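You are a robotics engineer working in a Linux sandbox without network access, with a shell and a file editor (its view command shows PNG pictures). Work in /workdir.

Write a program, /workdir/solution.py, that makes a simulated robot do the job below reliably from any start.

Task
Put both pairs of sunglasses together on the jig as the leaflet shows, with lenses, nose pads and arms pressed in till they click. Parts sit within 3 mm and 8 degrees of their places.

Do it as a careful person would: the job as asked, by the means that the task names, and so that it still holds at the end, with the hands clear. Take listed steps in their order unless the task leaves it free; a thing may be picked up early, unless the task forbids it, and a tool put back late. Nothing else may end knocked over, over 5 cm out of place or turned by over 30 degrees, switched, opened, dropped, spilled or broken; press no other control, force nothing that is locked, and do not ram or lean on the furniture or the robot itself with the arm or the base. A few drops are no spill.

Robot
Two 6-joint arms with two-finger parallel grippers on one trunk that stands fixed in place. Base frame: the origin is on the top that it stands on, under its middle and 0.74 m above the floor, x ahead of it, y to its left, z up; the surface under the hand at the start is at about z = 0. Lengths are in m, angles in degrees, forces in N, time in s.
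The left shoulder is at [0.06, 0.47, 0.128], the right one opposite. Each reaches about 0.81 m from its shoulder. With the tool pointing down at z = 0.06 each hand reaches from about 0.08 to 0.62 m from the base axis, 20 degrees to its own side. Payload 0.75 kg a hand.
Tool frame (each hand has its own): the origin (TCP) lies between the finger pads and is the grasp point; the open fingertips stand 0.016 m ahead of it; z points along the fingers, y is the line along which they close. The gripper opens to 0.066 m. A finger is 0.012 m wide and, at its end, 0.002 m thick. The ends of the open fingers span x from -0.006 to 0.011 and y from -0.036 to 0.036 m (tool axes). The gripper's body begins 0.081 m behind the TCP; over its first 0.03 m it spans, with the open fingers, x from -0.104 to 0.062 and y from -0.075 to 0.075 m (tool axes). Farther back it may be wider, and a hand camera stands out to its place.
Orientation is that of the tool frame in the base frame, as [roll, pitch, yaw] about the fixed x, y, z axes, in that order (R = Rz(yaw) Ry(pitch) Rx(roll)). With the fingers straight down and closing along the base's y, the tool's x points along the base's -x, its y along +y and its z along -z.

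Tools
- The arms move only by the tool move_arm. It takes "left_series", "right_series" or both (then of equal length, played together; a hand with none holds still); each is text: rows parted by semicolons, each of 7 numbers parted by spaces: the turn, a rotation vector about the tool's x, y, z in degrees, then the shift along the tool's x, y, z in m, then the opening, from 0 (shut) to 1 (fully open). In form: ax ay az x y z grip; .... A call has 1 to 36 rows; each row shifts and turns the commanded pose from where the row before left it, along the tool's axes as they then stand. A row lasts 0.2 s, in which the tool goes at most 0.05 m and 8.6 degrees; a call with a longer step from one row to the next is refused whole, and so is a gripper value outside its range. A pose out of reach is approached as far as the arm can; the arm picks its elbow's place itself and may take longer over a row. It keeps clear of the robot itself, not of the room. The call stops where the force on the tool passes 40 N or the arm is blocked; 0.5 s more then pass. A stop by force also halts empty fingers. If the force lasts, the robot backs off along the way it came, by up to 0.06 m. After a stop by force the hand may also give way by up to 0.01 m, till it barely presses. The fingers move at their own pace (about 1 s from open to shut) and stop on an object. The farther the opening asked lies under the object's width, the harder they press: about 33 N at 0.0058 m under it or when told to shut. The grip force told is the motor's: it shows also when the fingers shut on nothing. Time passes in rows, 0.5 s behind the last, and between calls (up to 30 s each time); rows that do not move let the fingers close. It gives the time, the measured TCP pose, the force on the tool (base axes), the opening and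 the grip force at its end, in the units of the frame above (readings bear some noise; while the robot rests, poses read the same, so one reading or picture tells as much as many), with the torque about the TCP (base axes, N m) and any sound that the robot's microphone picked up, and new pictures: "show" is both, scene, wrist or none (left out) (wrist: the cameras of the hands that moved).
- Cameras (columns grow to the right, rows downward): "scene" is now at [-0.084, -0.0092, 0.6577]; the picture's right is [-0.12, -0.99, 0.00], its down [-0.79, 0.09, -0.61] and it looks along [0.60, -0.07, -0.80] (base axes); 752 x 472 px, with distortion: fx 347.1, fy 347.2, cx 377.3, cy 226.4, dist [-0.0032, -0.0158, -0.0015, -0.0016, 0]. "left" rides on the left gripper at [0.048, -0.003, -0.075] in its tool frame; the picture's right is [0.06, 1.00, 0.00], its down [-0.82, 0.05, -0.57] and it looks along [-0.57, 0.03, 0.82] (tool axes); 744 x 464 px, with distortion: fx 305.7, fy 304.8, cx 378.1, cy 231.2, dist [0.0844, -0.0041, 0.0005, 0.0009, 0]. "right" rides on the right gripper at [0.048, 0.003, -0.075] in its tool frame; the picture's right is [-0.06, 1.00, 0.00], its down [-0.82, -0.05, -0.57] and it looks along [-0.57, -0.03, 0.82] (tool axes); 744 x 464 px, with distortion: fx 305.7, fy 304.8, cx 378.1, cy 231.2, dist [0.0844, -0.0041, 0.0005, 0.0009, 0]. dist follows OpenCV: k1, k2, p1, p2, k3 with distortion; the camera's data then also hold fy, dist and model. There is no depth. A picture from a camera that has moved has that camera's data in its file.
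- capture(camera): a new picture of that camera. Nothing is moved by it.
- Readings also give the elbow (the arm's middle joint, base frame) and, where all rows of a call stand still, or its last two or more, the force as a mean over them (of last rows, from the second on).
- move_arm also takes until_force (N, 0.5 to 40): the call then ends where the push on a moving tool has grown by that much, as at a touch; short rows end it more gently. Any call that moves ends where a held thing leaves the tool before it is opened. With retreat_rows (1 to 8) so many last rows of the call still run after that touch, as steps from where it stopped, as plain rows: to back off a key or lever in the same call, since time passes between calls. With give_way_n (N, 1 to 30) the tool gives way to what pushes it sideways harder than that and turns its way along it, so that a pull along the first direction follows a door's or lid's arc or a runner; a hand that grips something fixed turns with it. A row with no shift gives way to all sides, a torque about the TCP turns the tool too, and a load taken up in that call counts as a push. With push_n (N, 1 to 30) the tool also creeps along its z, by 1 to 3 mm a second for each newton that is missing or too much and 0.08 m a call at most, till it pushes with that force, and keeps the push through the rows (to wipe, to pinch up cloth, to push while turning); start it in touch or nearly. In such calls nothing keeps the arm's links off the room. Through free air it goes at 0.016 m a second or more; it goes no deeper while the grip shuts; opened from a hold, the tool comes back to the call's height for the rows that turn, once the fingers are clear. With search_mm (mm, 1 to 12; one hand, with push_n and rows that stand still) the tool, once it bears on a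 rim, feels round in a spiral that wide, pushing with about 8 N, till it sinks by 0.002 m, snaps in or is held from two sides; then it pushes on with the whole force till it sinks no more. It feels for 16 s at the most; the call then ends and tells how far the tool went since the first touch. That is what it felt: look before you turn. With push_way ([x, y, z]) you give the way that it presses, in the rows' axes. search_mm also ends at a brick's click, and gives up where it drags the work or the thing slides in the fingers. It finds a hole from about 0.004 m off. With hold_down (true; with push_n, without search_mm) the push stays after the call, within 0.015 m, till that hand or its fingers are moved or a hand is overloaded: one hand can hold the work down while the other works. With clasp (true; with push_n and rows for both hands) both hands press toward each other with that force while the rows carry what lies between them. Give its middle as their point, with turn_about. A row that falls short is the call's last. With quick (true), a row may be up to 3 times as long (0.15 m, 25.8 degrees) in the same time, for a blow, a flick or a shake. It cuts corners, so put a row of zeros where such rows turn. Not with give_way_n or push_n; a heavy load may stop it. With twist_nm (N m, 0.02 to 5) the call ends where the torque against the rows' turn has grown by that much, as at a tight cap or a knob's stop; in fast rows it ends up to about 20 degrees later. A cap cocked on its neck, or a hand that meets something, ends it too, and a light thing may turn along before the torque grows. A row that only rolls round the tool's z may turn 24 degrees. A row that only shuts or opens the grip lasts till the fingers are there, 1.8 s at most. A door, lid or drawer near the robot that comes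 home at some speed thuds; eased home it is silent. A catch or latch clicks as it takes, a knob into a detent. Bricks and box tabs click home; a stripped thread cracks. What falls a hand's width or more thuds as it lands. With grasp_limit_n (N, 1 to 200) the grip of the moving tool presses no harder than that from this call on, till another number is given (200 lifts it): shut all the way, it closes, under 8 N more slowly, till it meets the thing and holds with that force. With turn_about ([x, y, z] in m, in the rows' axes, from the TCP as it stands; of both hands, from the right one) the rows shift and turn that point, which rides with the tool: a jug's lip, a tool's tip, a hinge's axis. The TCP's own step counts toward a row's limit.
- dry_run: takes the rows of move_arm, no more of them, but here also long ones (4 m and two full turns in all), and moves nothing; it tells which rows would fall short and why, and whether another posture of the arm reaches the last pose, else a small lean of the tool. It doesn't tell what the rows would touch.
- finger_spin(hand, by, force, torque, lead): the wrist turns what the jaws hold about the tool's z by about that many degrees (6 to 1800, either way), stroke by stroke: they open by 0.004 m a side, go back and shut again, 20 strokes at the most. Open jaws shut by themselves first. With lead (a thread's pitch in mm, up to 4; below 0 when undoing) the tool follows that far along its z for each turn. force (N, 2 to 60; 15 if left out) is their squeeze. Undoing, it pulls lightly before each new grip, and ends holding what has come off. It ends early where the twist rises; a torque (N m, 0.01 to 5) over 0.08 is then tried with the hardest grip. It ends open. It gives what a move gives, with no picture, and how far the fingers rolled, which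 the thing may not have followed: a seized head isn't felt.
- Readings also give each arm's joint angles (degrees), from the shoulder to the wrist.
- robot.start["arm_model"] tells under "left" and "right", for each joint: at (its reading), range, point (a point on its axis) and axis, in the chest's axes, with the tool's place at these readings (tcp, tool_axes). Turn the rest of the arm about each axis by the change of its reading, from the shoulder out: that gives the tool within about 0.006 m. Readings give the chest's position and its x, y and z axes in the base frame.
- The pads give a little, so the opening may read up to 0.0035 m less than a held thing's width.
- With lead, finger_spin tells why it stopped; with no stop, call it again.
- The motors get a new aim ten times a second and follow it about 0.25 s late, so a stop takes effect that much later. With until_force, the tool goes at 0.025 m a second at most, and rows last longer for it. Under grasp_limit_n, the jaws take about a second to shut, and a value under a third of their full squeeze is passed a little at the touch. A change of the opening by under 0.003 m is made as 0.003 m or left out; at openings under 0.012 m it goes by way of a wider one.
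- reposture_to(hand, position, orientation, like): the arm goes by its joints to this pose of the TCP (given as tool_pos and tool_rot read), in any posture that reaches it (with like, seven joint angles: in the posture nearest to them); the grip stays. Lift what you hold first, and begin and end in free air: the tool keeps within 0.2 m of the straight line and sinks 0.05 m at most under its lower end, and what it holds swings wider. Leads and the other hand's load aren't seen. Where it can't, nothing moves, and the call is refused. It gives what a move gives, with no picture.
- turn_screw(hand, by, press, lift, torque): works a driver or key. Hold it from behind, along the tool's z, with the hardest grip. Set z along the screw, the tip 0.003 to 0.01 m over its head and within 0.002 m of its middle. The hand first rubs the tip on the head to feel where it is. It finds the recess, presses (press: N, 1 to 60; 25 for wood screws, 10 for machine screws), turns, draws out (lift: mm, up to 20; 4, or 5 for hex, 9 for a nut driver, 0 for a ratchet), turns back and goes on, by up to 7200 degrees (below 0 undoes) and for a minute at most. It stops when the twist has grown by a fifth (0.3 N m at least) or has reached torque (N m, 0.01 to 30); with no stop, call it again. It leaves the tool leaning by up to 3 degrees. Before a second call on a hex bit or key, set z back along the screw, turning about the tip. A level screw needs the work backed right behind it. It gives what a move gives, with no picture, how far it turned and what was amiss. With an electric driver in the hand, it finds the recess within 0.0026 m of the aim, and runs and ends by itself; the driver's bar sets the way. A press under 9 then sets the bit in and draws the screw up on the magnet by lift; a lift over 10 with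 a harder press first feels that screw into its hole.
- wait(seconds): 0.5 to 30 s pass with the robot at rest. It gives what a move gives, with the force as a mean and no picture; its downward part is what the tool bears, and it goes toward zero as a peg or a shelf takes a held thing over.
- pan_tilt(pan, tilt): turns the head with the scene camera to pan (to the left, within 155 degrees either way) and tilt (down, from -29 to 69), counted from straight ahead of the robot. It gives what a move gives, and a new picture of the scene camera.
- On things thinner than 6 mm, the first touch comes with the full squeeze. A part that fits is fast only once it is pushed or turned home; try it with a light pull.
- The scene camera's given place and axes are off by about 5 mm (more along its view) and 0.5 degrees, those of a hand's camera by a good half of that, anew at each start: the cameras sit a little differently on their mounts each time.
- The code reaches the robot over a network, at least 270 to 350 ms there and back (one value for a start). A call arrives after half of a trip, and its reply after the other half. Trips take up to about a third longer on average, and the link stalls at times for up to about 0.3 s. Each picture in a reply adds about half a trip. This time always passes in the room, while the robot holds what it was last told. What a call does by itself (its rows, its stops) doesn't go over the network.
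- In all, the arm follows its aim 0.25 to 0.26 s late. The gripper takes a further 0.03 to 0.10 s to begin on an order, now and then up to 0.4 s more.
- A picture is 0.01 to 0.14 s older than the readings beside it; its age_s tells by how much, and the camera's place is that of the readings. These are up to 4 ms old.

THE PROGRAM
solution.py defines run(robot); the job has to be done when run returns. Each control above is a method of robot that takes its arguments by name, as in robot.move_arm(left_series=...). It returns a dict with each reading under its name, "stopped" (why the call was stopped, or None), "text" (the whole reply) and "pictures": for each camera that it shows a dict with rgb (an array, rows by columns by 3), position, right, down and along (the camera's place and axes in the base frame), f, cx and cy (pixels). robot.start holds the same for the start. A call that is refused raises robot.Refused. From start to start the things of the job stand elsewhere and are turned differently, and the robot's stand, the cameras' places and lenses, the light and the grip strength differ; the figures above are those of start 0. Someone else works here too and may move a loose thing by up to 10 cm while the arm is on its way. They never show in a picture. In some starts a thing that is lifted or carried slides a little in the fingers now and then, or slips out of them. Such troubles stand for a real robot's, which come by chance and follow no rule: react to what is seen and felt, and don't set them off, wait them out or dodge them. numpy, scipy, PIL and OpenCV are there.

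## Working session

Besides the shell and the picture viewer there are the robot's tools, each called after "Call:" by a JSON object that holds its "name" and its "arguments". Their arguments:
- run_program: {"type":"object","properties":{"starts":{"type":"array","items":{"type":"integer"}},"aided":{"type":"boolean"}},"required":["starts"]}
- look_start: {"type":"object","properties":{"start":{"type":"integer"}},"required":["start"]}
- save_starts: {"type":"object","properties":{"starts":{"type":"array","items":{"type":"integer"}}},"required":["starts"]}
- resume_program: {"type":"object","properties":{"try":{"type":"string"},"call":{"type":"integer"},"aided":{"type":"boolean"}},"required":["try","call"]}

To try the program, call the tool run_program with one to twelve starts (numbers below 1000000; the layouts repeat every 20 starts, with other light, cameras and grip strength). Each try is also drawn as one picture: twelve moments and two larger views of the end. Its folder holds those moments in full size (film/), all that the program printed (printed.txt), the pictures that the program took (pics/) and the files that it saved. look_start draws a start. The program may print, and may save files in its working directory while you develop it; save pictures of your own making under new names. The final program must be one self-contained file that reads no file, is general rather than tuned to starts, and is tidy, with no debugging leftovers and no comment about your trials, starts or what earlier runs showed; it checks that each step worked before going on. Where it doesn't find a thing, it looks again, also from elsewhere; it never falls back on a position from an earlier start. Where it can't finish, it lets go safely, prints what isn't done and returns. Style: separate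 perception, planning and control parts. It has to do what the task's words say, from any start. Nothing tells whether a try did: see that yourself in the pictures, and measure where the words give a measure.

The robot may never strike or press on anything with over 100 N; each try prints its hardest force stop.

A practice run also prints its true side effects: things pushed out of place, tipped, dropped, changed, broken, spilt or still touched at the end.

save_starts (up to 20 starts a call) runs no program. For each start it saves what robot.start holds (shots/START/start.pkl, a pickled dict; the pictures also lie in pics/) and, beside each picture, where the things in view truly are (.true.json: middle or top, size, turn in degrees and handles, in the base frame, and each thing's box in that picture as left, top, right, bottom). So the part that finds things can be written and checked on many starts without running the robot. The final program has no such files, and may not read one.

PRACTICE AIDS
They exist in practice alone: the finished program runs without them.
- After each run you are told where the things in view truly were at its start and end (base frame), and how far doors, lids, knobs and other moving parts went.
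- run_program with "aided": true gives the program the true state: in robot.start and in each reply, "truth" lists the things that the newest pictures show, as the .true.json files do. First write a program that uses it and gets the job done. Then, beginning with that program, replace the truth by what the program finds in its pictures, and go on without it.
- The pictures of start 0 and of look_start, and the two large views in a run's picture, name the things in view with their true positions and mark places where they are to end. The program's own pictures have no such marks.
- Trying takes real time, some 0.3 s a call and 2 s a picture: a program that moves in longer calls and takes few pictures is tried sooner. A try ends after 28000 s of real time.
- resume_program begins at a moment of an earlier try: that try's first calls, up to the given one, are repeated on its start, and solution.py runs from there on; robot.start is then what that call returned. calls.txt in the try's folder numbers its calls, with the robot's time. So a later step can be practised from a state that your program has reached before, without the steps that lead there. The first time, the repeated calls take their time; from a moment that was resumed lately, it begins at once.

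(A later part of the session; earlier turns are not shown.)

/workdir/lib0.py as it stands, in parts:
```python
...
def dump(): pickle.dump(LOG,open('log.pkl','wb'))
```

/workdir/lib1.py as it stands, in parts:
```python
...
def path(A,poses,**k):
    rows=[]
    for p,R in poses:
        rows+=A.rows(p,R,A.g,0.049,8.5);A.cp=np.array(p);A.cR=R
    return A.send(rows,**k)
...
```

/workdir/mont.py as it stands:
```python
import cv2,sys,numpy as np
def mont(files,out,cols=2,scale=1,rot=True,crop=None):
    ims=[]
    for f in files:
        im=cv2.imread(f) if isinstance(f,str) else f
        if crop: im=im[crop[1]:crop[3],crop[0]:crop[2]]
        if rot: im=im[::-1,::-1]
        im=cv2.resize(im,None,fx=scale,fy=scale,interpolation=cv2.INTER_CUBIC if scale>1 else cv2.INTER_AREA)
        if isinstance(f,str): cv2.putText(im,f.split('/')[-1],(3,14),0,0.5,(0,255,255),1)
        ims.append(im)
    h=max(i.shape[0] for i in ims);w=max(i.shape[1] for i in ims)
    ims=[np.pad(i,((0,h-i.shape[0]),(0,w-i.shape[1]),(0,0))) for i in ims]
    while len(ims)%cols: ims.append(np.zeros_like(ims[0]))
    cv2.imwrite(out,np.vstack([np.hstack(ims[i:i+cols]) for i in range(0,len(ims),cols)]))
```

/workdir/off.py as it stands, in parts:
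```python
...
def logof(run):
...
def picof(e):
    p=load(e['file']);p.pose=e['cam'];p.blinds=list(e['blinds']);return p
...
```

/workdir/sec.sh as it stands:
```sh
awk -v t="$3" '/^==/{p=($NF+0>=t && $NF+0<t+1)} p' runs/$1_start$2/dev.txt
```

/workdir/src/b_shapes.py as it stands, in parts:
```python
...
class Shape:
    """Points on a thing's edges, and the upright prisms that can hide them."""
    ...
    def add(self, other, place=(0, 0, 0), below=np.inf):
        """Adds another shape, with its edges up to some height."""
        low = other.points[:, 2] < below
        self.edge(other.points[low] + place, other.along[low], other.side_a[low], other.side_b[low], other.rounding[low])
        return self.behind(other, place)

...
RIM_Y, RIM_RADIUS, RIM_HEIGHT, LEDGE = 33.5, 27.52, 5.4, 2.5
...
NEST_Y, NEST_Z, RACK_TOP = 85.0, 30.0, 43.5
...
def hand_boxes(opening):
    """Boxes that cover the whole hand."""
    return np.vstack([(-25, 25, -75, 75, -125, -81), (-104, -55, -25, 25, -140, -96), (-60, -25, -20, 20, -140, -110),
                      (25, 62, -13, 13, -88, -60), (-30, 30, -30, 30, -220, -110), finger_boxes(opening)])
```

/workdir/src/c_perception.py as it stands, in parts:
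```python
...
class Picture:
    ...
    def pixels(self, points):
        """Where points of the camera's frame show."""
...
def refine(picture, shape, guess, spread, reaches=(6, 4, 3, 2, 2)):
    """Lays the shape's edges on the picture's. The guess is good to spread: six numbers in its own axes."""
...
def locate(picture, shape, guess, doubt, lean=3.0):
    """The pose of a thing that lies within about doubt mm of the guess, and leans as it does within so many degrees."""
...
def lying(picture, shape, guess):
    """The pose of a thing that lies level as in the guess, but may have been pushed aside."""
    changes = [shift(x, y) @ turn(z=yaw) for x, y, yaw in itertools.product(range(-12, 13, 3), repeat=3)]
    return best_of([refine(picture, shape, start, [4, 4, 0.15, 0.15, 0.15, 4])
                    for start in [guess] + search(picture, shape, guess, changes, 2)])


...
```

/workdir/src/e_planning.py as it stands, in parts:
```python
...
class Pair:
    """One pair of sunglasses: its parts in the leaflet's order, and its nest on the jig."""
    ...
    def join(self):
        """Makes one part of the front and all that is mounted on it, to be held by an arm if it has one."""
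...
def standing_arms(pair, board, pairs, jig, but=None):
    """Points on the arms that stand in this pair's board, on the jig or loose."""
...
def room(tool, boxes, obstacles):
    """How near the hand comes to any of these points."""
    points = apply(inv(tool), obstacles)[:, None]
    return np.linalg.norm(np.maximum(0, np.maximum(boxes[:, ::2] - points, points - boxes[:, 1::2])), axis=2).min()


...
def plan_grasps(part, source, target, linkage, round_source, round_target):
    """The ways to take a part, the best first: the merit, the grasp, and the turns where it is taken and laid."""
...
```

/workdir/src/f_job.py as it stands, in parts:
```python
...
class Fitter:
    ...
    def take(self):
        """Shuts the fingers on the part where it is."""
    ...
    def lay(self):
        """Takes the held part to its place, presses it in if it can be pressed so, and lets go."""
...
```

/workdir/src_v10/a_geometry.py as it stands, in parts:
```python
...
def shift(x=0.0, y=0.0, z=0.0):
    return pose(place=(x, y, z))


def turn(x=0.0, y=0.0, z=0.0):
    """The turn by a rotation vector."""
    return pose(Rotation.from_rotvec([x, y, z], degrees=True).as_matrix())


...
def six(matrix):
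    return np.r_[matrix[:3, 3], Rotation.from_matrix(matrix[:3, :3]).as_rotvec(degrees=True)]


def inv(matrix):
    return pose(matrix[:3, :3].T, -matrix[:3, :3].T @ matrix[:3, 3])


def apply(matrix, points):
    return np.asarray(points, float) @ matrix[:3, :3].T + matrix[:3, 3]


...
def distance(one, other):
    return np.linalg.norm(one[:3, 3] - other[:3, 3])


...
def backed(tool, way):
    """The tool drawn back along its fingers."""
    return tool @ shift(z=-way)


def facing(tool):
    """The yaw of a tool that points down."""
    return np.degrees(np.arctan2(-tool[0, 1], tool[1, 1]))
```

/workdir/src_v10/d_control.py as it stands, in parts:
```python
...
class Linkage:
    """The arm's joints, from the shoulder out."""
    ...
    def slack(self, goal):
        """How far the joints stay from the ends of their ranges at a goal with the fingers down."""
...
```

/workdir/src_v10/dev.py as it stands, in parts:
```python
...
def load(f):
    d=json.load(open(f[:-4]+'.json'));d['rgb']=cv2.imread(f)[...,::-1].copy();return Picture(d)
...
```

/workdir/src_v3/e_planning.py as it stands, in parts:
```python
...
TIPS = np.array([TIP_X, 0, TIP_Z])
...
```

```bash
cd /workdir && cat > t16.py <<'E'
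"""Plans for each part in each layout, with the rooms and slacks (reach by dry_run is not checked)."""
import sys,json,pickle,numpy as np
for _f in ['a_geometry','b_shapes','c_perception','d_control','e_planning']: exec(open(f'/workdir/src/{_f}.py').read())
def things(k):
    T={}
    for f in ('scene','left','right'):
        d=json.load(open(f'/workdir/shots/{k}/pics/000_{f}.true.json'));d=d if isinstance(d,list) else d['things']
        for t in d: T[t['name']]=t
    return T
JIG={0:(350,0),1:(350,50),2:(350,0),3:(350,0),4:(200,-100),5:(350,-50),6:(350,-100),7:(350,0),8:(350,-100),9:(300,-100),10:(350,0),11:(350,100),12:(250,-100),13:(350,0),14:(350,-100),15:(300,-50),16:(300,50),17:(300,0),18:(350,-50),19:(300,-50)}
def layout(k):
    T=things(k);st=pickle.load(open(f'/workdir/shots/{k}/start.pkl','rb'));B=[]
    for c in('tortoiseshell','coral'):
        t=T.get(c+' parts board');d=0
        if t is None: t,d=T[c+' sunglasses front'],55
        B.append(shift(1000*t['centre'][0],1000*t['centre'][1])@turn(z=t['yaw']+90)@shift(d))
    return shift(*JIG[k]),B,[Linkage(st,s) for s in('left','right')]
if __name__=='__main__':
  for k in map(int,sys.argv[1:]) if sys.argv[1:] else range(20):
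    jig,B,Ls=layout(k);pairs=[Pair("tortoiseshell","green","orange",1),Pair("coral","blue","white",-1)];out=[]
    for pair,board,L in zip(pairs,B,Ls):
        for i,part in enumerate(pair.parts):
            ob=standing_arms(pair,board,pairs,jig,part);src=board@shift(*part.on_board);tg=jig@shift(*pair.nest+part.on_front)
            w,(g,tk,ld)=plan_grasps(part,src,tg,L,ob,ob)[0]
            rm=lambda t,o:min(room(backed(t,x),hand_boxes(o),ob) for x in(0,18,35,55,70))
            a,b=src@tk@g,tg@ld@g
            s=(rm(a,part.kind.opening),L.slack(a),rm(b,part.kind.release),L.slack(b))
            if min(s[0],s[2])<11 or min(s[1],s[3])<10: out.append('%s%s%d w%.0f take(%.0f,p%.0f) r%.0f s%.0f lay(%.0f) r%.0f s%.0f'%(pair.name[0],part.kind.name[0],i,w,facing(tk@g),np.degrees(np.arcsin(-g[2,0])),*s[:2],facing(ld@g),*s[2:]))
            part.state='mounted'
    print(k,' | '.join(out),flush=True)
E
time python t16.py
```

```text
0 ca4 w12 take(-0,p47) r25 s32 lay(-0) r11 s39
1 ca4 w12 take(-0,p47) r25 s43 lay(-0) r11 s31
2 ca4 w12 take(-0,p47) r25 s31 lay(-0) r11 s39
3 cn3 w11 take(-0,p16) r8 s23 lay(-0) r27 s44 | ca4 w7 take(-0,p47) r25 s9 lay(-0) r11 s39
4 cn3 w11 take(-0,p16) r8 s22 lay(-0) r27 s39 | ca4 w3 take(-0,p29) r13 s17 lay(-0) r7 s52
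5 ca4 w12 take(-0,p47) r25 s29 lay(-0) r11 s45
6 tl2 w10 take(105,p-7) r10 s39 lay(-120) r147 s24 | ca4 w3 take(-0,p29) r13 s17 lay(-0) r7 s45
7 ca4 w12 take(-0,p47) r25 s18 lay(-0) r11 s39
8 tl2 w7 take(90,p-12) r8 s25 lay(60) r97 s32 | ca4 w12 take(-0,p47) r25 s20 lay(-0) r11 s41
9 cn3 w11 take(-0,p16) r8 s22 lay(-0) r27 s38 | ca4 w3 take(-0,p29) r13 s15 lay(-0) r7 s46
10 cn3 w11 take(-0,p16) r8 s23 lay(-0) r27 s44 | ca4 w12 take(-0,p47) r25 s12 lay(-0) r11 s39
11 ca4 w12 take(-0,p47) r25 s34 lay(-0) r11 s18
12 tl2 w8 take(90,p-12) r8 s26 lay(-90) r169 s28 | ca4 w3 take(-0,p29) r13 s17 lay(-0) r7 s49
13 tn3 w11 take(-0,p16) r8 s23 lay(-0) r94 s44 | ca4 w12 take(-0,p47) r25 s34 lay(-0) r11 s39
14 tl2 w10 take(105,p-7) r10 s29 lay(-120) r104 s24 | ca4 w12 take(-0,p47) r25 s17 lay(-0) r11 s41
15 ca4 w12 take(-0,p47) r25 s18 lay(-0) r11 s49
16 ca4 w12 take(-0,p47) r25 s34 lay(-0) r11 s33
17 ca4 w12 take(-0,p47) r25 s38 lay(-0) r11 s42
18 cn3 w11 take(-0,p16) r8 s22 lay(-0) r27 s43 | ca4 w3 take(-0,p29) r13 s15 lay(-0) r7 s48
19 cn3 w11 take(-0,p16) r8 s22 lay(-0) r27 s42 | ca4 w3 take(-0,p29) r13 s15 lay(-0) r7 s51
real	0m47.208s
user	0m47.280s
sys	0m0.072s
```

```bash
cd /workdir && for d in runs/04[4-9]*start1{14,34} runs/05*start214 runs/05*start{204,209,212,208,206}; do [ -f $d/dev.txt ] && echo $d && awk '/== coral/{n++} n>=1&&n<=3&&/margin|turn /' $d/dev.txt; done; cat > t17.py <<'E'
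from off import *
exec(open('/workdir/src/d_control.py').read());exec(open('/workdir/src/e_planning.py').read())
run,n,idx=sys.argv[1],int(sys.argv[2]),int(sys.argv[3]);k=int(run.split('start')[1])%20
L=[e for e in logof(run) if e['n']<=n];side=L[-1]['side'];last=lambda nm:[e for e in L if e['name']==nm and e['side']==side][-1]['pose']
board,jig=last('board'),last('jig');print(six(board),six(jig))
Lk=Linkage(pickle.load(open(f'shots/{k}/start.pkl','rb')),side)
pairs=[Pair("tortoiseshell","green","orange",1),Pair("coral","blue","white",-1)];parts=pairs[0].parts+pairs[1].parts
for p in parts[:idx]:p.state='mounted'
part,pair=parts[idx],pairs[idx//6]
ob=standing_arms(pair,board,pairs,jig,part);src=board@shift(*part.on_board);tg=jig@shift(*pair.nest+part.on_front)
for w,(g,tk,ld) in plan_grasps(part,src,tg,Lk,ob,ob)[:int(sys.argv[4])]:
    rm=lambda t,o:min(room(backed(t,x),hand_boxes(o),ob) for x in(0,18,35,55,70));a,b=src@tk@g,tg@ld@g
    print('w%.0f y%.0f take(%.0f,p%.0f) r%.0f s%.0f lay(%.0f) r%.0f s%.0f'%(w,apply(g,TIPS)[1],facing(tk@g),np.degrees(np.arcsin((turn(z=-facing(g))@g)[0,2])),rm(a,part.kind.opening),Lk.slack(a),facing(ld@g),rm(b,part.kind.release),Lk.slack(b)))
E
python t17.py 053_start214 81 6 30;python t17.py 053_start214 103 8 14
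```

```text
runs/044_start114
   margin 20 [  1.    36.25  10.74 133.58  93.53 -29.61]
   margin 20 [  -1.85    6.89   13.33  136.54 -104.77   14.35]
   margin 20 [  -1.52    5.66   13.9   139.26 -106.86    8.52]
   margin 20 [   4.14   -4.14   13.9   -66.39 -160.28   -4.06]
   margin 20 [   1.52   -5.66   13.9  -106.12 -138.3    -6.49]
   margin 20 [   1.52   -5.66   13.9  -106.12 -138.3    -6.49]
   margin 20 [   0.     -5.86   13.9  -123.66 -123.66   -7.56]
runs/045_start114
runs/046_start114
runs/047_start114
   margin 10 [  1.83  35.39  10.79 -68.52 161.43   2.99]
   margin 20 [  -1.85    6.89   12.13  136.54 -104.77   14.35]
   margin 20 [  -1.85   -6.89   12.13 -136.54 -104.77  -14.35]
runs/048_start134
   margin 10 [  1.83  35.39  10.79 -68.52 161.43   2.99]
   margin 20 [  -1.85    6.89   12.13  136.54 -104.77   14.35]
   margin 20 [  -1.85   -6.89   12.13 -136.54 -104.77  -14.35]
runs/053_start214
   margin 20 [   3.71   37.34   10.09   68.52 -161.43    2.99]
   margin 20 [  -1.85    6.89    9.33  136.54 -104.77   14.35]
   margin 20 [  -1.85   -6.89    9.33 -136.54 -104.77  -14.35]
runs/052_start204
   margin 10 [   0.     28.16   10.09 -124.72 -124.72   -5.45]
   margin 20 [  -1.85    6.89    9.33  136.54 -104.77   14.35]
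   margin 20 [  -1.85   -6.89    9.33 -136.54 -104.77  -14.35]
runs/052_start209
   margin 20 [   0.     28.16   10.09 -124.72 -124.72   -5.45]
   margin 20 [  -1.85    6.89    9.33  136.54 -104.77   14.35]
   margin 20 [  -1.85   -6.89    9.33 -136.54 -104.77  -14.35]
runs/053_start212
   margin 20 [   3.71  -37.34   10.09  -68.52 -161.43   -2.99]
   margin 20 [   1.82  -28.49   15.39  100.86 -144.05    4.4 ]
   margin 20 [   1.82  -28.49   15.39  100.86 -144.05    4.4 ]
   margin 20 [  -1.85    6.89    9.33  136.54 -104.77   14.35]
   margin 20 [  -1.85   -6.89    9.33 -136.54 -104.77  -14.35]
runs/052_start208
   margin 10 [  -1.82   28.49   10.09 -145.01 -101.53   -6.33]
   margin 20 [  -1.85    6.89    9.33  136.54 -104.77   14.35]
   margin 20 [  -1.85   -6.89    9.33 -136.54 -104.77  -14.35]
runs/052_start206
   margin 20 [   0.     28.16   10.09 -124.72 -124.72   -5.45]
   margin 20 [  -1.85    6.89    9.33  136.54 -104.77   14.35]
   margin 20 [  -1.85   -6.89    9.33 -136.54 -104.77  -14.35]
[ 244.69 -432.74   -1.83    0.89    3.56   -9.54] [ 345.8  -112.28   -4.32   -0.99    2.87   -1.89]
w17 y34 take(-90,p-5) r18 s22 lay(-90) r17 s42
w17 y-34 take(90,p-5) r18 s21 lay(90) r14 s53
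w17 y34 take(-110,p-5) r25 s22 lay(-110) r17 s20
w16 y-34 take(90,p5) r18 s19 lay(90) r38 s45
w16 y-34 take(70,p5) r17 s19 lay(70) r35 s44
w16 y-34 take(110,p-5) r25 s20 lay(110) r14 s52
w16 y-34 take(60,p5) r23 s18 lay(60) r42 s43
w16 y-34 take(90,p15) r18 s19 lay(90) r60 s38
w15 y-34 take(70,p15) r36 s16 lay(70) r56 s33
w15 y-34 take(60,p15) r36 s15 lay(60) r59 s31
w15 y-34 take(90,p25) r30 s19 lay(90) r62 s33
w15 y-34 take(70,p25) r54 s14 lay(70) r60 s24
w14 y-34 take(-46,p-5) r23 s22 lay(-46) r80 s50
w14 y-34 take(-46,p5) r38 s19 lay(-46) r64 s49
w14 y-34 take(-55,p5) r35 s19 lay(-55) r72 s50
w14 y-34 take(-46,p15) r39 s17 lay(-46) r42 s50
w14 y-34 take(-55,p15) r39 s18 lay(-55) r50 s53
w13 y34 take(46,p15) r39 s16 lay(46) r17 s33
w13 y34 take(-70,p-5) r12 s24 lay(-70) r20 s50
w13 y-34 take(70,p-5) r12 s22 lay(70) r16 s52
w12 y-34 take(-55,p25) r47 s17 lay(-55) r21 s51
w12 y34 take(46,p5) r38 s22 lay(46) r14 s47
w11 y-34 take(-46,p25) r44 s15 lay(-46) r17 s53
w11 y-34 take(110,p5) r11 s20 lay(110) r36 s47
w10 y-34 take(110,p15) r11 s21 lay(110) r56 s45
w10 y-34 take(60,p25) r56 s12 lay(60) r66 s19
w10 y-34 take(-55,p-5) r12 s21 lay(-55) r91 s49
w9 y-34 take(110,p25) r11 s23 lay(110) r74 s44
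w8 y34 take(-60,p-5) r7 s24 lay(-60) r22 s49
w8 y34 take(55,p15) r39 s16 lay(55) r9 s33
[ 254.99 -441.92    3.05   -0.83    2.99  -11.21] [ 342.17 -110.43    0.46   -0.12    4.17   -1.21]
w10 y0 take(-105,p-12) r11 s29 lay(120) r31 s54
w9 y0 take(-105,p-7) r10 s30 lay(120) r31 s53
w7 y0 take(-90,p-12) r8 s32 lay(120) r31 s54
w0 y0 take(-120,p-7) r4 s29 lay(120) r31 s53
w-1 y0 take(-120,p-12) r4 s27 lay(120) r31 s54
w-7 y0 take(-90,p-7) r3 s32 lay(120) r31 s53
w-18 y0 take(15,p-7) r0 s37 lay(120) r31 s53
w-19 y0 take(30,p-7) r0 s37 lay(120) r31 s53
w-20 y0 take(15,p-12) r0 s40 lay(120) r31 s54
w-20 y0 take(-0,p-7) r0 s37 lay(120) r31 s53
w-20 y0 take(-75,p-12) r0 s34 lay(120) r31 s54
w-21 y0 take(30,p0) r0 s33 lay(90) r28 s51
w-21 y0 take(-120,p0) r0 s32 lay(90) r28 s51
w-21 y0 take(15,p0) r0 s33 lay(90) r28 s51
```

```bash
cd /workdir && sh sec.sh 053 214 591 | grep -v "slide\|miss\|settle\|push" | tail -48 | cut -c1-120;  sh sec.sh 053 211 1437 | grep -v "slide\|miss\|settle\|push" | tail -14 | cut -c1-120
```

```text
   64 held   0.96 123 [-0.21  0.08  0.05  0.1   0.47  0.14]
   64 jig    0.80 279 [ 0.1  -0.17  0.19  0.04  0.02  0.05]
   64 front  0.82 233 [ 0.06 -0.06 -0.05 -0.07  0.06  0.05]
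   64 socket 0.80  41 [-0.54 -0.09 -0.16 -0.   -0.   -0.  ]
   sink [ 5.86  4.46  1.75 -0.34]
   off [-0.11  0.68  2.94]
!! 672.4 None ['heard: snap']
   65 jig    0.76 463 [-0.35 -0.53  1.17 -0.42  0.04 -0.36]
   65 front  0.75 397 [-0.06  0.04  0.05  0.02 -0.03  0.08]
   66 jig    0.76 553 [13.   -7.66  6.95 -3.31 -1.23  0.69]
   66 bare   0.88 172 [  5.48   1.15 -10.33   0.66  -3.69  -0.13]
   66 seat   0.80 408 [-2.52 -0.62  8.83 -0.57  3.41  0.33]
   seat 2.9
   67 jig    0.80 570 [ 3.59  0.79 -1.47  0.38 -2.22 -0.09]
   67 bare   0.90 232 [ 1.26 -2.58 -4.2  -0.83 -0.11 -0.23]
   67 seat   0.83 383 [-1.39  2.06  5.45  0.81  0.22  0.7 ]
   seat 3.1
reseat
   -> laid 691.0
   68 jig    0.89 230 [ 1.09 -2.58 -3.99 -0.78  0.02 -0.19]
   68 placed 0.82 382 [-1.56  1.92  5.5   0.39  0.77  0.49]
   -> loose 693.5
   margin 20 [  6.4   65.55  61.11   0.   141.     0.  ]
   69 jig    0.62 150 [-14.     7.63   3.65   4.16  10.83   0.16]
   69 loose  0.83 410 [-12.74   4.43   1.04   3.32   1.33  -0.44]
   70 loose  0.82 363 [-0.78  1.58 -1.51  0.07  0.54 -0.4 ]
   71 loose  0.81 315 [-0.7   0.86 -0.57 -0.02  0.83  0.01]
tortoiseshell arm: the front is not where it was
   way 0.4
astray
   72 spot   0.81 588 [13.11 -6.59  0.38 -3.02 -1.03  1.35]
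tortoiseshell arm: there is no way to a pose
   margin 20 [  6.4   65.55  61.11   0.   141.     0.  ]
   73 jig    0.61 151 [-0.4   0.33  0.38 -0.19  0.07 -0.23]
   73 loose  0.83 414 [-11.81   5.43   1.4    2.85   0.55  -1.13]
   74 loose  0.82 383 [-1.93  1.09 -1.37  0.16  1.25 -0.22]
   75 loose  0.81 327 [ 0.29  0.94 -0.72 -0.03  0.03  0.08]
tortoiseshell arm: the front is not where it was
   way 0.4
astray
   76 spot   0.83 591 [14.62 -6.02  0.9  -3.14 -2.09  1.13]
tortoiseshell arm: there is no way to a pose
   margin 20 [  6.4   65.55  61.11   0.   141.     0.  ]
   77 jig    0.62 141 [ 0.08  0.32  0.34 -0.07 -0.08 -0.11]
   77 loose  0.78 356 [-11.98   5.23   1.02   2.95   0.46  -0.81]
   78 loose  0.80 377 [-2.39  1.05 -1.11  0.14  1.38 -0.38]
   79 loose  0.80 304 [-0.17  1.15 -0.38 -0.03  0.18  0.  ]
tortoiseshell arm: the front is not where it was
  141 front  0.85 349 [ 0.03 -0.    0.02 -0.02  0.1  -0.09]
  142 jig    0.72 536 [ 9.24 -2.02  3.63  1.57 -1.07 -0.01]
  142 bare   0.89 177 [ 4.3   0.51 -8.75 -0.51 -2.95  0.5 ]
  142 seat   0.78 413 [-3.   -0.83  8.1   0.31  3.02 -1.17]
   seat 3.9
  143 jig    0.75 640 [ 1.74 -1.41 -1.84 -0.45 -0.75 -0.01]
  143 bare   0.88 203 [ 1.67  0.96 -3.29  0.91 -0.97  0.57]
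  143 seat   0.79 415 [-2.2  -0.25  5.48 -1.1   1.19 -1.68]
   seat 3.3
reseat
   -> laid 1571.7
  144 jig    0.77 280 [ 0.02  0.25 -1.04 -0.16  0.45 -0.07]
  144 placed 0.78 406 [-0.27 -0.6   0.79 -0.25  0.06 -1.19]
   -> mounted 1574.7
```

```bash
cd /workdir && python - <<'E'
from off import *
ims=[]
for run,n in (('053_start214',66),('053_start211',142),('052_start209',53),('053_start214',114)):
    e=[x for x in logof(run) if x['n']==n and x['name']=='seat'][0];p=picof(e)
    u=p.pixels(apply(inv(p.pose),e['pose'][:3,3]));x,y=int(u[0]),int(u[1]);print(u,distance(p.pose,e['pose']))
    im=np.pad((255*(p.rgb[...,::-1]/255.)**.7).astype(np.uint8),((200,200),(200,200),(0,0)))[y+200-75:y+200+75,x+200-130:x+200+130]
    ims.append(cv2.resize(im,None,fx=3,fy=3,interpolation=cv2.INTER_CUBIC)[::-1,::-1].copy())
mont(ims,'pics/a.png',2,1,False)
E
```

```text
[361.35 225.09] 256.81330818428074
[382.01 221.42] 247.76715100834073
[386.09 179.87] 228.94862101064473
[382.21 152.35] 225.76934561133586
```

View /workdir/pics/a.png

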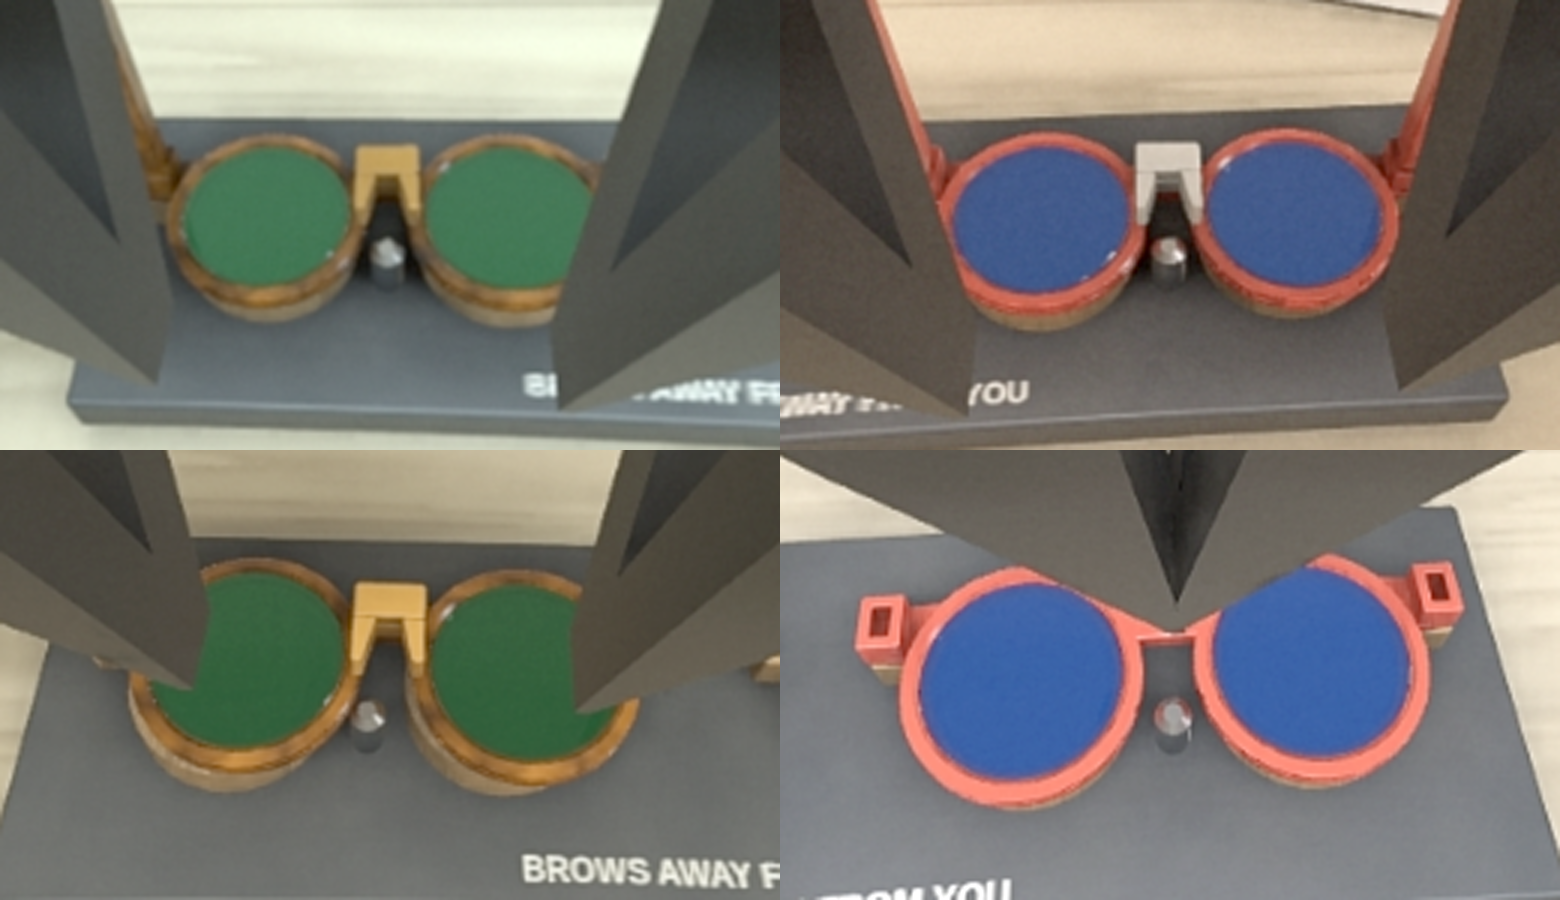

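```bash
cd /workdir && cat > t18.py <<'E'
from off import *
exec(open('/workdir/src/d_control.py').read());exec(open('/workdir/src/e_planning.py').read())
D=[]
for run in sorted(os.path.basename(d) for d in glob.glob('runs/05[0-3]*')):
    L=logof(run)
    for i,e in enumerate(L):
        if e['name']!='seat' or not e['file']: continue
        js=[x for x in L[:i] if x['name'] in('jig','bare') and x['n']==e['n']];j=js[-1]
        side=1 if (inv(j['pose'])@e['guess'])[1,3]>0 else -1
        f=[t for t in e['truth'] if t['name']==('tortoiseshell' if side>0 else 'coral')+' sunglasses front']
        d=distance(e['cam'],e['pose'])
        if not f or d<190 or (inv(e['guess'])@e['tool'])[2,3]<110: continue
        D.append(dict(run=run,n=e['n'],file=e['file'],cam=e['cam'],blinds=e['blinds'],glasses=e['shape'].__dict__,bare=j['shape'].__dict__,jig=js[0]['pose'],side=side,truth=f[0],joint=js[0]['shape'].__dict__ if run>'052' else None))
pickle.dump(D,open('seat.pkl','wb'));print(len(D))
E
python t18.py; cat > t19.py <<'E'
from off import *
exec(open('/workdir/src/d_control.py').read());exec(open('/workdir/src/e_planning.py').read())
D=pickle.load(open('seat.pkl','rb'));part=int(sys.argv[1]);out=[]
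def S(d):
    s=Shape();s.__dict__.update({k:(list(v) if k=='prisms' else v) for k,v in d.items()});return s
rims=np.outer((-1,1),(0,RIM_Y,0))
def aside(a,b): return np.linalg.norm((apply(inv(a)@b,rims)-rims)[:,:2],axis=1).max()
for e in D[part::2]:
    p=picof(e);g,b=S(e['glasses']),S(e['bare']);nest=shift(0,e['side']*NEST_Y,NEST_Z)
    if e['joint']: J=e['jig']
    else:
        joint=S(e['bare']);pr=list(joint.prisms);joint.add(g,nest[:3,3]);joint.prisms=pr;J=locate(p,joint,e['jig'],15,2.25).pose
    N=J@nest;bn=Shape().add(b,-nest[:3,3])
    G=lying(p,g,N);B=lying(p,bn,N)
    loc=Shape().add(b,-nest[:3,3]);k=(np.abs(loc.points[:,0])<35)&(np.abs(loc.points[:,1])<75)
    for nm in("points","along","side_a","side_b","rounding"): setattr(loc,nm,getattr(loc,nm)[k])
    Lc=lying(p,loc,N);L0=refine(p,loc,G.pose,[.5,.5,.15,.1,.1,.5],(3,2,2));B0=refine(p,bn,G.pose,[.5,.5,.15,.1,.1,.5],(3,2,2))
    t=e['truth'];seated=t['tilt']==0 and t['foot_top_z'][0]<.0305
    out.append((e['run'],e['n'],seated,t['tilt'],t['foot_top_z'],aside(B.pose,G.pose),aside(Lc.pose,G.pose),G.share,B0.share,B.share,L0.share,Lc.share,Lc.count))
pickle.dump(out,open(f'seat_out{part}.pkl','wb'))
E
(python t19.py 0 & python t19.py 1; wait); cat > t20.py <<'E'
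import pickle,numpy as np
np.set_printoptions(precision=2,suppress=True,linewidth=200)
O=pickle.load(open('seat_out0.pkl','rb'))+pickle.load(open('seat_out1.pkl','rb'));O.sort()
A=np.array([o[5:] for o in O if o[2]]);print(len(A));print(np.percentile(A,[0,2,10,50,90,98,100],axis=0))
for o in O:
    if not o[2] or max(o[5:7])>1.8: print(o[0][:3],o[0][-3:],*o[1:5],np.array(o[5:]))
E
python t20.py
```

```text
291
252
[[ 0.21  0.07  0.61  0.34  0.44  0.6   0.61 13.  ]
 [ 0.26  0.33  0.71  0.44  0.64  0.64  0.65 19.  ]
 [ 0.43  0.58  0.73  0.69  0.82  0.73  0.71 22.  ]
 [ 0.8   1.25  0.77  0.88  0.9   0.85  0.84 32.5 ]
 [ 1.2   6.01  0.82  0.93  0.93  0.96  0.95 51.9 ]
 [ 1.52  9.74  0.85  0.96  0.96  1.    1.   59.96]
 [ 4.11 14.11  0.88  0.97  1.    1.    1.   68.  ]]
050 124 33 False 6 [0.028, 0.045] [ 1.29  1.05  0.77  0.49  0.49  0.7   0.73 31.  ]
050 124 34 False 6 [0.028, 0.045] [ 4.08  2.85  0.77  0.43  0.67  0.55  0.91 18.  ]
050 124 46 False 6 [0.029, 0.045] [ 4.06  6.88  0.66  0.54  0.67  0.68  0.7  26.  ]
050 124 47 False 6 [0.029, 0.045] [ 3.26 10.27  0.8   0.43  0.7   0.82  0.7  18.  ]
050 124 50 False 6 [0.029, 0.045] [ 0.63 11.12  0.69  0.55  0.55  0.62  0.75 33.  ]
050 124 51 False 6 [0.029, 0.045] [ 3.21  9.05  0.8   0.49  0.73  0.52  0.67 21.  ]
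050 124 54 False 5 [0.029, 0.045] [ 0.43  0.77  0.7   0.48  0.49  0.7   0.73 34.  ]
050 124 58 False 5 [0.029, 0.045] [ 3.8   6.96  0.73  0.54  0.68  0.59  0.68 34.  ]
050 124 62 False 5 [0.029, 0.045] [ 0.26  1.52  0.68  0.52  0.51  0.69  0.77 36.  ]
050 124 66 False 5 [0.029, 0.045] [ 3.64  1.93  0.71  0.59  0.64  0.64  0.76 36.  ]
050 124 191 False 0 [0.033, 0.044] [ 1.08  1.11  0.86  0.84  0.84  0.92  0.92 21.  ]
050 124 192 False 0 [0.033, 0.044] [ 1.27  6.33  0.75  0.63  0.75  0.87  0.76 19.  ]
050 124 210 False 5 [0.03, 0.045] [ 3.92  6.83  0.83  0.64  0.8   0.62  1.   13.  ]
050 124 211 False 5 [0.03, 0.045] [ 0.7   0.76  0.76  0.66  0.7   0.82  0.82 30.  ]
050 124 215 False 10 [0.025, 0.048] [18.04 16.52  0.53  0.24  0.6   0.33  0.87 40.  ]
050 124 216 False 10 [0.025, 0.048] [14.93 15.02  0.6   0.33  0.65  0.58  0.94 29.  ]
050 139 212 False 0 [0.033, 0.044] [ 0.97 16.09  0.77  0.63  0.71  0.56  0.76 21.  ]
050 139 216 False 0 [0.033, 0.044] [ 4.55 18.99  0.59  0.58  0.62  0.38  0.82  9.  ]
050 141 178 False 0 [0.033, 0.044] [ 2.42  6.49  0.76  0.63  0.73  0.75  1.   26.  ]
050 146 104 False 7 [0.028, 0.047] [ 2.27  0.61  0.76  0.54  0.62  0.52  0.78 21.  ]
050 146 105 False 7 [0.028, 0.047] [ 2.36  3.47  0.77  0.47  0.48  0.64  0.79 26.  ]
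050 146 122 False 9 [0.027, 0.049] [ 6.75 10.43  0.77  0.28  0.45  0.38  0.77 38.  ]
050 146 123 False 9 [0.027, 0.049] [ 7.45  1.04  0.75  0.34  0.52  0.82  0.85 29.  ]
050 148 146 True 0 [0.03, 0.041] [ 0.72  9.56  0.71  0.77  0.76  0.9   0.71 31.  ]
050 148 172 False 0 [0.033, 0.044] [ 5.9   6.18  0.61  0.47  0.61  0.47  0.74 31.  ]
050 148 189 False 5 [0.032, 0.048] [ 7.45  5.79  0.79  0.75  0.74  0.62  0.76 16.  ]
050 148 190 False 5 [0.032, 0.048] [ 9.02  6.31  0.79  0.53  0.61  0.88  0.88 23.  ]
050 152 245 False 4 [0.029, 0.045] [ 4.73  1.95  0.86  0.34  0.58  0.67  0.84 22.  ]
050 152 249 False 4 [0.029, 0.045] [ 3.74 18.28  0.52  0.84  0.84  0.46  0.8   8.  ]
050 152 256 False 4 [0.029, 0.045] [11.7   4.91  0.61  0.36  0.78  0.16  1.   14.  ]
050 152 260 False 4 [0.029, 0.045] [16.23  2.78  0.61  0.32  1.    0.58  1.   13.  ]
051 141 24 True 0 [0.03, 0.041] [ 1.6   4.63  0.8   0.82  0.85  0.72  0.78 58.  ]
051 141 165 False 4 [0.029, 0.045] [ 0.35  0.5   0.81  0.69  0.74  0.87  0.82 25.  ]
051 141 187 True 0 [0.03, 0.041] [ 1.49  2.    0.78  0.47  0.65  1.    0.8  24.  ]
051 141 188 True 0 [0.03, 0.041] [ 4.11  1.47  0.74  0.34  0.5   0.78  0.79 21.  ]
051 146 147 True 0 [0.03, 0.041] [ 0.8   2.3   0.79  0.77  0.78  0.73  0.7  51.  ]
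051 146 157 True 0 [0.03, 0.041] [ 0.26 11.44  0.78  0.81  0.8   0.61  0.65 31.  ]
051 146 180 False 4 [0.029, 0.045] [ 1.56 12.99  0.81  0.44  0.78  0.57  0.87 25.  ]
051 146 181 False 4 [0.029, 0.045] [ 2.41  0.6   0.83  0.47  0.64  0.67  0.76 21.  ]
051 148 138 True 0 [0.03, 0.041] [ 0.91 14.11  0.84  0.9   0.88  0.83  1.   13.  ]
051 148 195 False 5 [0.029, 0.045] [ 2.44  4.97  0.75  0.48  0.81  0.68  0.78 17.  ]
051 152 126 True 0 [0.03, 0.041] [ 0.81  2.2   0.85  0.86  0.87  0.82  0.82 57.  ]
051 152 158 False 2 [0.029, 0.045] [ 2.12  6.79  0.86  0.75  0.81  0.63  0.84 21.  ]
051 152 159 False 2 [0.029, 0.045] [ 2.24  0.69  0.81  0.72  0.81  0.78  0.8  35.  ]
051 152 229 True 0 [0.03, 0.041] [ 0.63  5.57  0.73  0.51  0.5   0.78  0.83 33.  ]
051 155 126 True 0 [0.03, 0.041] [ 0.57  2.5   0.7   0.82  0.89  0.67  0.73 45.  ]
051 155 163 False 0 [0.033, 0.044] [ 5.37  3.01  0.7   0.56  0.73  0.43  0.77 24.  ]
051 155 189 True 0 [0.03, 0.041] [ 0.98  6.73  0.79  0.61  0.65  1.    0.81 26.  ]
051 155 190 True 0 [0.03, 0.041] [ 0.28  1.8   0.75  0.39  0.44  0.69  0.79 23.  ]
052 200 89 True 0 [0.03, 0.041] [ 1.02  2.46  0.79  0.86  0.86  0.75  0.78 52.  ]
052 200 99 True 0 [0.03, 0.041] [ 0.54  2.83  0.77  0.9   0.89  0.91  0.69 30.  ]
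052 201 53 True 0 [0.03, 0.041] [ 0.52  5.32  0.75  0.92  0.91  0.87  0.84 21.  ]
052 201 65 True 0 [0.03, 0.041] [ 0.9   5.49  0.75  0.94  0.95  0.96  1.   25.  ]
052 201 98 True 0 [0.03, 0.041] [ 0.77  9.78  0.74  0.76  0.81  0.84  0.65 25.  ]
052 201 107 True 0 [0.03, 0.041] [ 0.29  2.56  0.78  0.72  0.79  0.87  0.67 26.  ]
052 201 132 True 0 [0.03, 0.041] [ 0.8   6.04  0.73  0.67  0.9   0.72  0.85 23.  ]
052 201 133 True 0 [0.03, 0.041] [ 1.74  4.8   0.75  0.63  0.86  0.62  0.79 22.  ]
052 202 95 True 0 [0.03, 0.041] [ 0.57  2.17  0.8   0.88  0.87  0.81  0.72 49.  ]
052 203 67 True 0 [0.03, 0.041] [ 0.92  5.85  0.75  0.77  0.9   0.88  0.92 24.  ]
052 203 101 True 0 [0.03, 0.041] [ 1.08  1.95  0.76  0.86  0.86  0.86  0.69 30.  ]
052 203 110 True 0 [0.03, 0.041] [ 0.26  3.39  0.79  0.67  0.89  0.84  0.78 28.  ]
052 203 121 True 0 [0.03, 0.041] [ 1.03  6.55  0.78  0.93  0.87  0.84  0.72 28.  ]
052 203 135 True 0 [0.03, 0.041] [ 0.6   6.35  0.77  0.93  0.91  0.93  0.82 24.  ]
052 204 31 True 0 [0.03, 0.041] [ 0.54  3.85  0.75  0.9   0.9   0.79  0.63 29.  ]
052 204 51 True 0 [0.03, 0.041] [ 1.09  3.01  0.75  0.92  0.91  0.89  0.77 23.  ]
052 204 62 True 0 [0.03, 0.041] [ 1.5   6.28  0.76  0.45  0.88  0.81  0.79 23.  ]
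052 204 63 True 0 [0.03, 0.041] [ 1.3   3.49  0.74  0.48  0.92  0.84  0.82 28.  ]
052 204 132 True 0 [0.03, 0.041] [ 0.95  6.77  0.77  0.89  0.81  0.96  0.78 22.  ]
052 204 133 True 0 [0.03, 0.041] [ 1.47  2.36  0.74  0.83  0.86  0.62  0.71 29.  ]
052 205 143 True 0 [0.03, 0.041] [ 0.88  1.96  0.77  0.7   0.96  0.95  0.92 22.  ]
052 206 41 True 0 [0.03, 0.041] [ 1.38  2.05  0.77  0.87  0.9   0.75  0.71 20.  ]
052 206 52 True 0 [0.03, 0.041] [ 1.16  5.09  0.77  0.71  0.92  0.78  0.95 19.  ]
052 206 66 True 0 [0.03, 0.041] [ 0.97  5.55  0.74  0.92  0.93  0.8   0.78 22.  ]
052 206 88 True 0 [0.03, 0.041] [ 0.65  2.19  0.77  0.84  0.84  0.76  0.73 54.  ]
052 206 97 True 0 [0.03, 0.041] [ 0.83  2.96  0.79  0.88  0.93  0.86  0.75 35.  ]
052 206 106 True 0 [0.03, 0.041] [ 0.44  2.4   0.81  0.89  0.9   0.96  0.66 31.  ]
052 206 129 True 0 [0.03, 0.041] [ 0.55  2.43  0.76  0.88  0.86  0.91  0.74 22.  ]
052 206 131 True 0 [0.03, 0.041] [ 1.48  5.62  0.75  0.88  0.88  0.65  0.8  20.  ]
052 207 21 True 0 [0.03, 0.041] [ 0.36  1.88  0.73  0.89  0.9   0.72  0.78 53.  ]
052 207 33 True 0 [0.03, 0.041] [ 0.25  1.86  0.74  0.93  0.93  0.82  0.82 36.  ]
052 207 42 True 0 [0.03, 0.041] [ 0.59  2.95  0.77  0.88  0.89  0.84  0.71 30.  ]
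052 207 54 True 0 [0.03, 0.041] [ 1.24  1.97  0.75  0.91  0.89  0.7   0.79 27.  ]
052 207 91 True 0 [0.03, 0.041] [ 0.99  2.48  0.78  0.83  0.84  0.83  0.79 49.  ]
052 207 101 True 0 [0.03, 0.041] [ 0.94  1.91  0.76  0.91  0.93  0.98  0.68 31.  ]
052 207 110 True 0 [0.03, 0.041] [ 0.93  5.84  0.81  0.83  0.82  0.79  0.81 21.  ]
052 207 121 True 0 [0.03, 0.041] [ 1.04  2.05  0.8   0.79  0.81  0.73  0.79 29.  ]
052 207 135 True 0 [0.03, 0.041] [ 0.56  6.18  0.76  0.82  0.87  0.88  0.81 22.  ]
052 207 137 True 0 [0.03, 0.041] [ 1.16  2.88  0.74  0.86  0.88  0.86  0.86 25.  ]
052 208 64 True 0 [0.03, 0.041] [ 0.75  5.89  0.74  0.91  0.91  0.72  0.92 23.  ]
052 208 99 True 0 [0.03, 0.041] [ 0.63 10.88  0.82  0.82  0.88  0.87  0.61 27.  ]
052 208 141 True 0 [0.03, 0.041] [ 1.08  3.1   0.76  0.52  0.91  0.64  0.88 23.  ]
052 208 143 True 0 [0.03, 0.041] [ 0.65  5.61  0.77  0.86  0.88  0.79  0.76 25.  ]
052 209 42 True 0 [0.03, 0.041] [ 0.87  3.31  0.74  0.91  0.91  0.76  0.71 31.  ]
052 209 53 False 0 [0.033, 0.044] [ 6.02  8.58  0.67  0.35  0.55  0.8   0.92 33.  ]
052 209 54 False 0 [0.033, 0.044] [ 6.46  6.57  0.78  0.4   0.83  0.55  0.75 24.  ]
052 209 115 True 0 [0.03, 0.041] [ 1.05  2.29  0.8   0.91  0.9   0.95  0.67 27.  ]
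052 209 123 True 0 [0.03, 0.041] [ 0.43  2.39  0.82  0.91  0.96  0.92  0.7  33.  ]
052 209 152 True 0 [0.03, 0.041] [ 0.63  2.77  0.75  0.88  0.9   0.9   0.77 23.  ]
053 210 54 True 0 [0.03, 0.041] [ 1.17  5.98  0.72  0.43  0.85  0.6   0.85 23.  ]
053 210 88 True 0 [0.03, 0.041] [ 0.82  2.18  0.77  0.86  0.87  0.87  0.8  52.  ]
053 210 98 True 0 [0.03, 0.041] [ 0.99  7.03  0.7   0.92  0.91  0.89  0.69 29.  ]
053 210 106 True 0 [0.03, 0.041] [ 0.4   2.75  0.74  0.93  0.92  0.92  0.8  28.  ]
053 210 131 True 0 [0.03, 0.041] [ 0.7   6.32  0.73  0.96  0.95  0.91  0.77 21.  ]
053 210 133 True 0 [0.03, 0.041] [ 1.37  6.1   0.76  0.61  0.85  0.8   0.76 19.  ]
053 211 40 True 0 [0.03, 0.041] [ 0.58  6.02  0.74  0.93  0.96  0.85  0.89 26.  ]
053 211 70 True 0 [0.03, 0.041] [ 0.79  5.67  0.73  0.96  0.97  0.84  0.89 24.  ]
053 211 91 True 0 [0.03, 0.041] [ 0.45  2.91  0.84  0.87  0.9   0.73  0.73 48.  ]
053 211 116 True 0 [0.03, 0.041] [ 0.48  2.88  0.78  0.93  0.94  0.97  0.83 28.  ]
053 211 130 True 0 [0.03, 0.041] [ 1.45  9.75  0.81  0.73  0.83  1.    1.   19.  ]
053 211 131 True 0 [0.03, 0.041] [ 1.01  8.66  0.83  0.8   0.86  1.    1.   19.  ]
053 211 146 True 0 [0.03, 0.041] [ 0.65  5.63  0.76  0.82  0.96  0.84  0.85 23.  ]
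053 212 157 True 0 [0.03, 0.041] [ 0.46  5.96  0.71  0.83  0.82  0.88  0.88 23.  ]
053 213 140 True 0 [0.03, 0.041] [ 1.09  2.74  0.76  0.78  0.9   0.9   0.77 27.  ]
053 214 114 True 0 [0.03, 0.041] [ 0.88  2.96  0.77  0.66  0.67  0.95  0.68 29.  ]
053 215 60 True 0 [0.03, 0.041] [ 0.73  2.68  0.75  0.9   0.93  0.97  0.87 26.  ]
053 215 101 True 0 [0.03, 0.041] [ 0.39  6.03  0.81  0.88  0.9   1.    0.8  21.  ]
053 215 114 True 0 [0.03, 0.041] [ 0.46  2.69  0.81  0.87  0.93  0.91  0.73 22.  ]
053 215 131 True 0 [0.03, 0.041] [ 1.15  2.19  0.79  0.63  0.94  0.92  0.92 23.  ]
053 215 133 True 0 [0.03, 0.041] [ 0.9   2.21  0.75  0.82  0.9   0.93  0.74 23.  ]
053 216 41 True 0 [0.03, 0.041] [ 0.7   6.15  0.79  0.9   0.91  0.84  0.92 24.  ]
053 216 51 True 0 [0.03, 0.041] [ 0.28  2.65  0.72  0.93  0.94  0.79  0.84 21.  ]
053 216 64 True 0 [0.03, 0.041] [ 0.87  5.72  0.75  0.96  0.96  0.77  0.82 23.  ]
053 216 87 True 0 [0.03, 0.041] [ 0.93  2.99  0.86  0.86  0.88  0.78  0.84 58.  ]
053 216 106 True 0 [0.03, 0.041] [ 0.4   2.18  0.81  0.84  0.83  0.78  0.61 27.  ]
053 216 132 True 0 [0.03, 0.041] [ 0.89  6.25  0.8   0.72  0.93  0.88  0.8  25.  ]
053 216 134 True 0 [0.03, 0.041] [ 0.99  1.89  0.72  0.82  0.87  0.72  0.84 21.  ]
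053 217 39 True 0 [0.03, 0.041] [ 0.79  1.82  0.72  0.88  0.87  0.71  0.66 25.  ]
053 217 53 True 0 [0.03, 0.041] [ 1.04  6.09  0.72  0.88  0.89  0.67  0.84 21.  ]
053 217 65 True 0 [0.03, 0.041] [ 0.79  5.76  0.76  0.44  0.91  0.77  0.93 27.  ]
053 217 87 True 0 [0.03, 0.041] [ 0.8   1.99  0.82  0.87  0.87  0.71  0.72 44.  ]
053 217 96 True 0 [0.03, 0.041] [ 0.34 10.77  0.75  0.84  0.84  0.79  0.63 26.  ]
053 217 116 True 0 [0.03, 0.041] [ 0.66  9.45  0.85  0.85  0.87  0.79  0.74 27.  ]
053 217 127 True 0 [0.03, 0.041] [ 1.28  5.89  0.8   0.81  0.86  0.79  0.8  20.  ]
053 217 129 True 0 [0.03, 0.041] [ 1.37  5.68  0.73  0.68  0.92  0.76  0.96 25.  ]
053 218 85 True 0 [0.03, 0.041] [ 0.58  2.13  0.83  0.88  0.89  0.84  0.75 44.  ]
053 218 104 True 0 [0.03, 0.041] [ 0.51  2.04  0.77  0.95  0.95  0.96  0.9  27.  ]
053 218 140 True 0 [0.03, 0.041] [ 0.71  6.18  0.76  0.73  0.9   0.87  0.84 21.  ]
053 219 53 True 0 [0.03, 0.041] [ 0.54  2.33  0.75  0.87  0.87  0.77  0.88 23.  ]
053 219 65 True 0 [0.03, 0.041] [ 0.46  6.45  0.77  0.89  0.91  0.85  0.83 24.  ]
```

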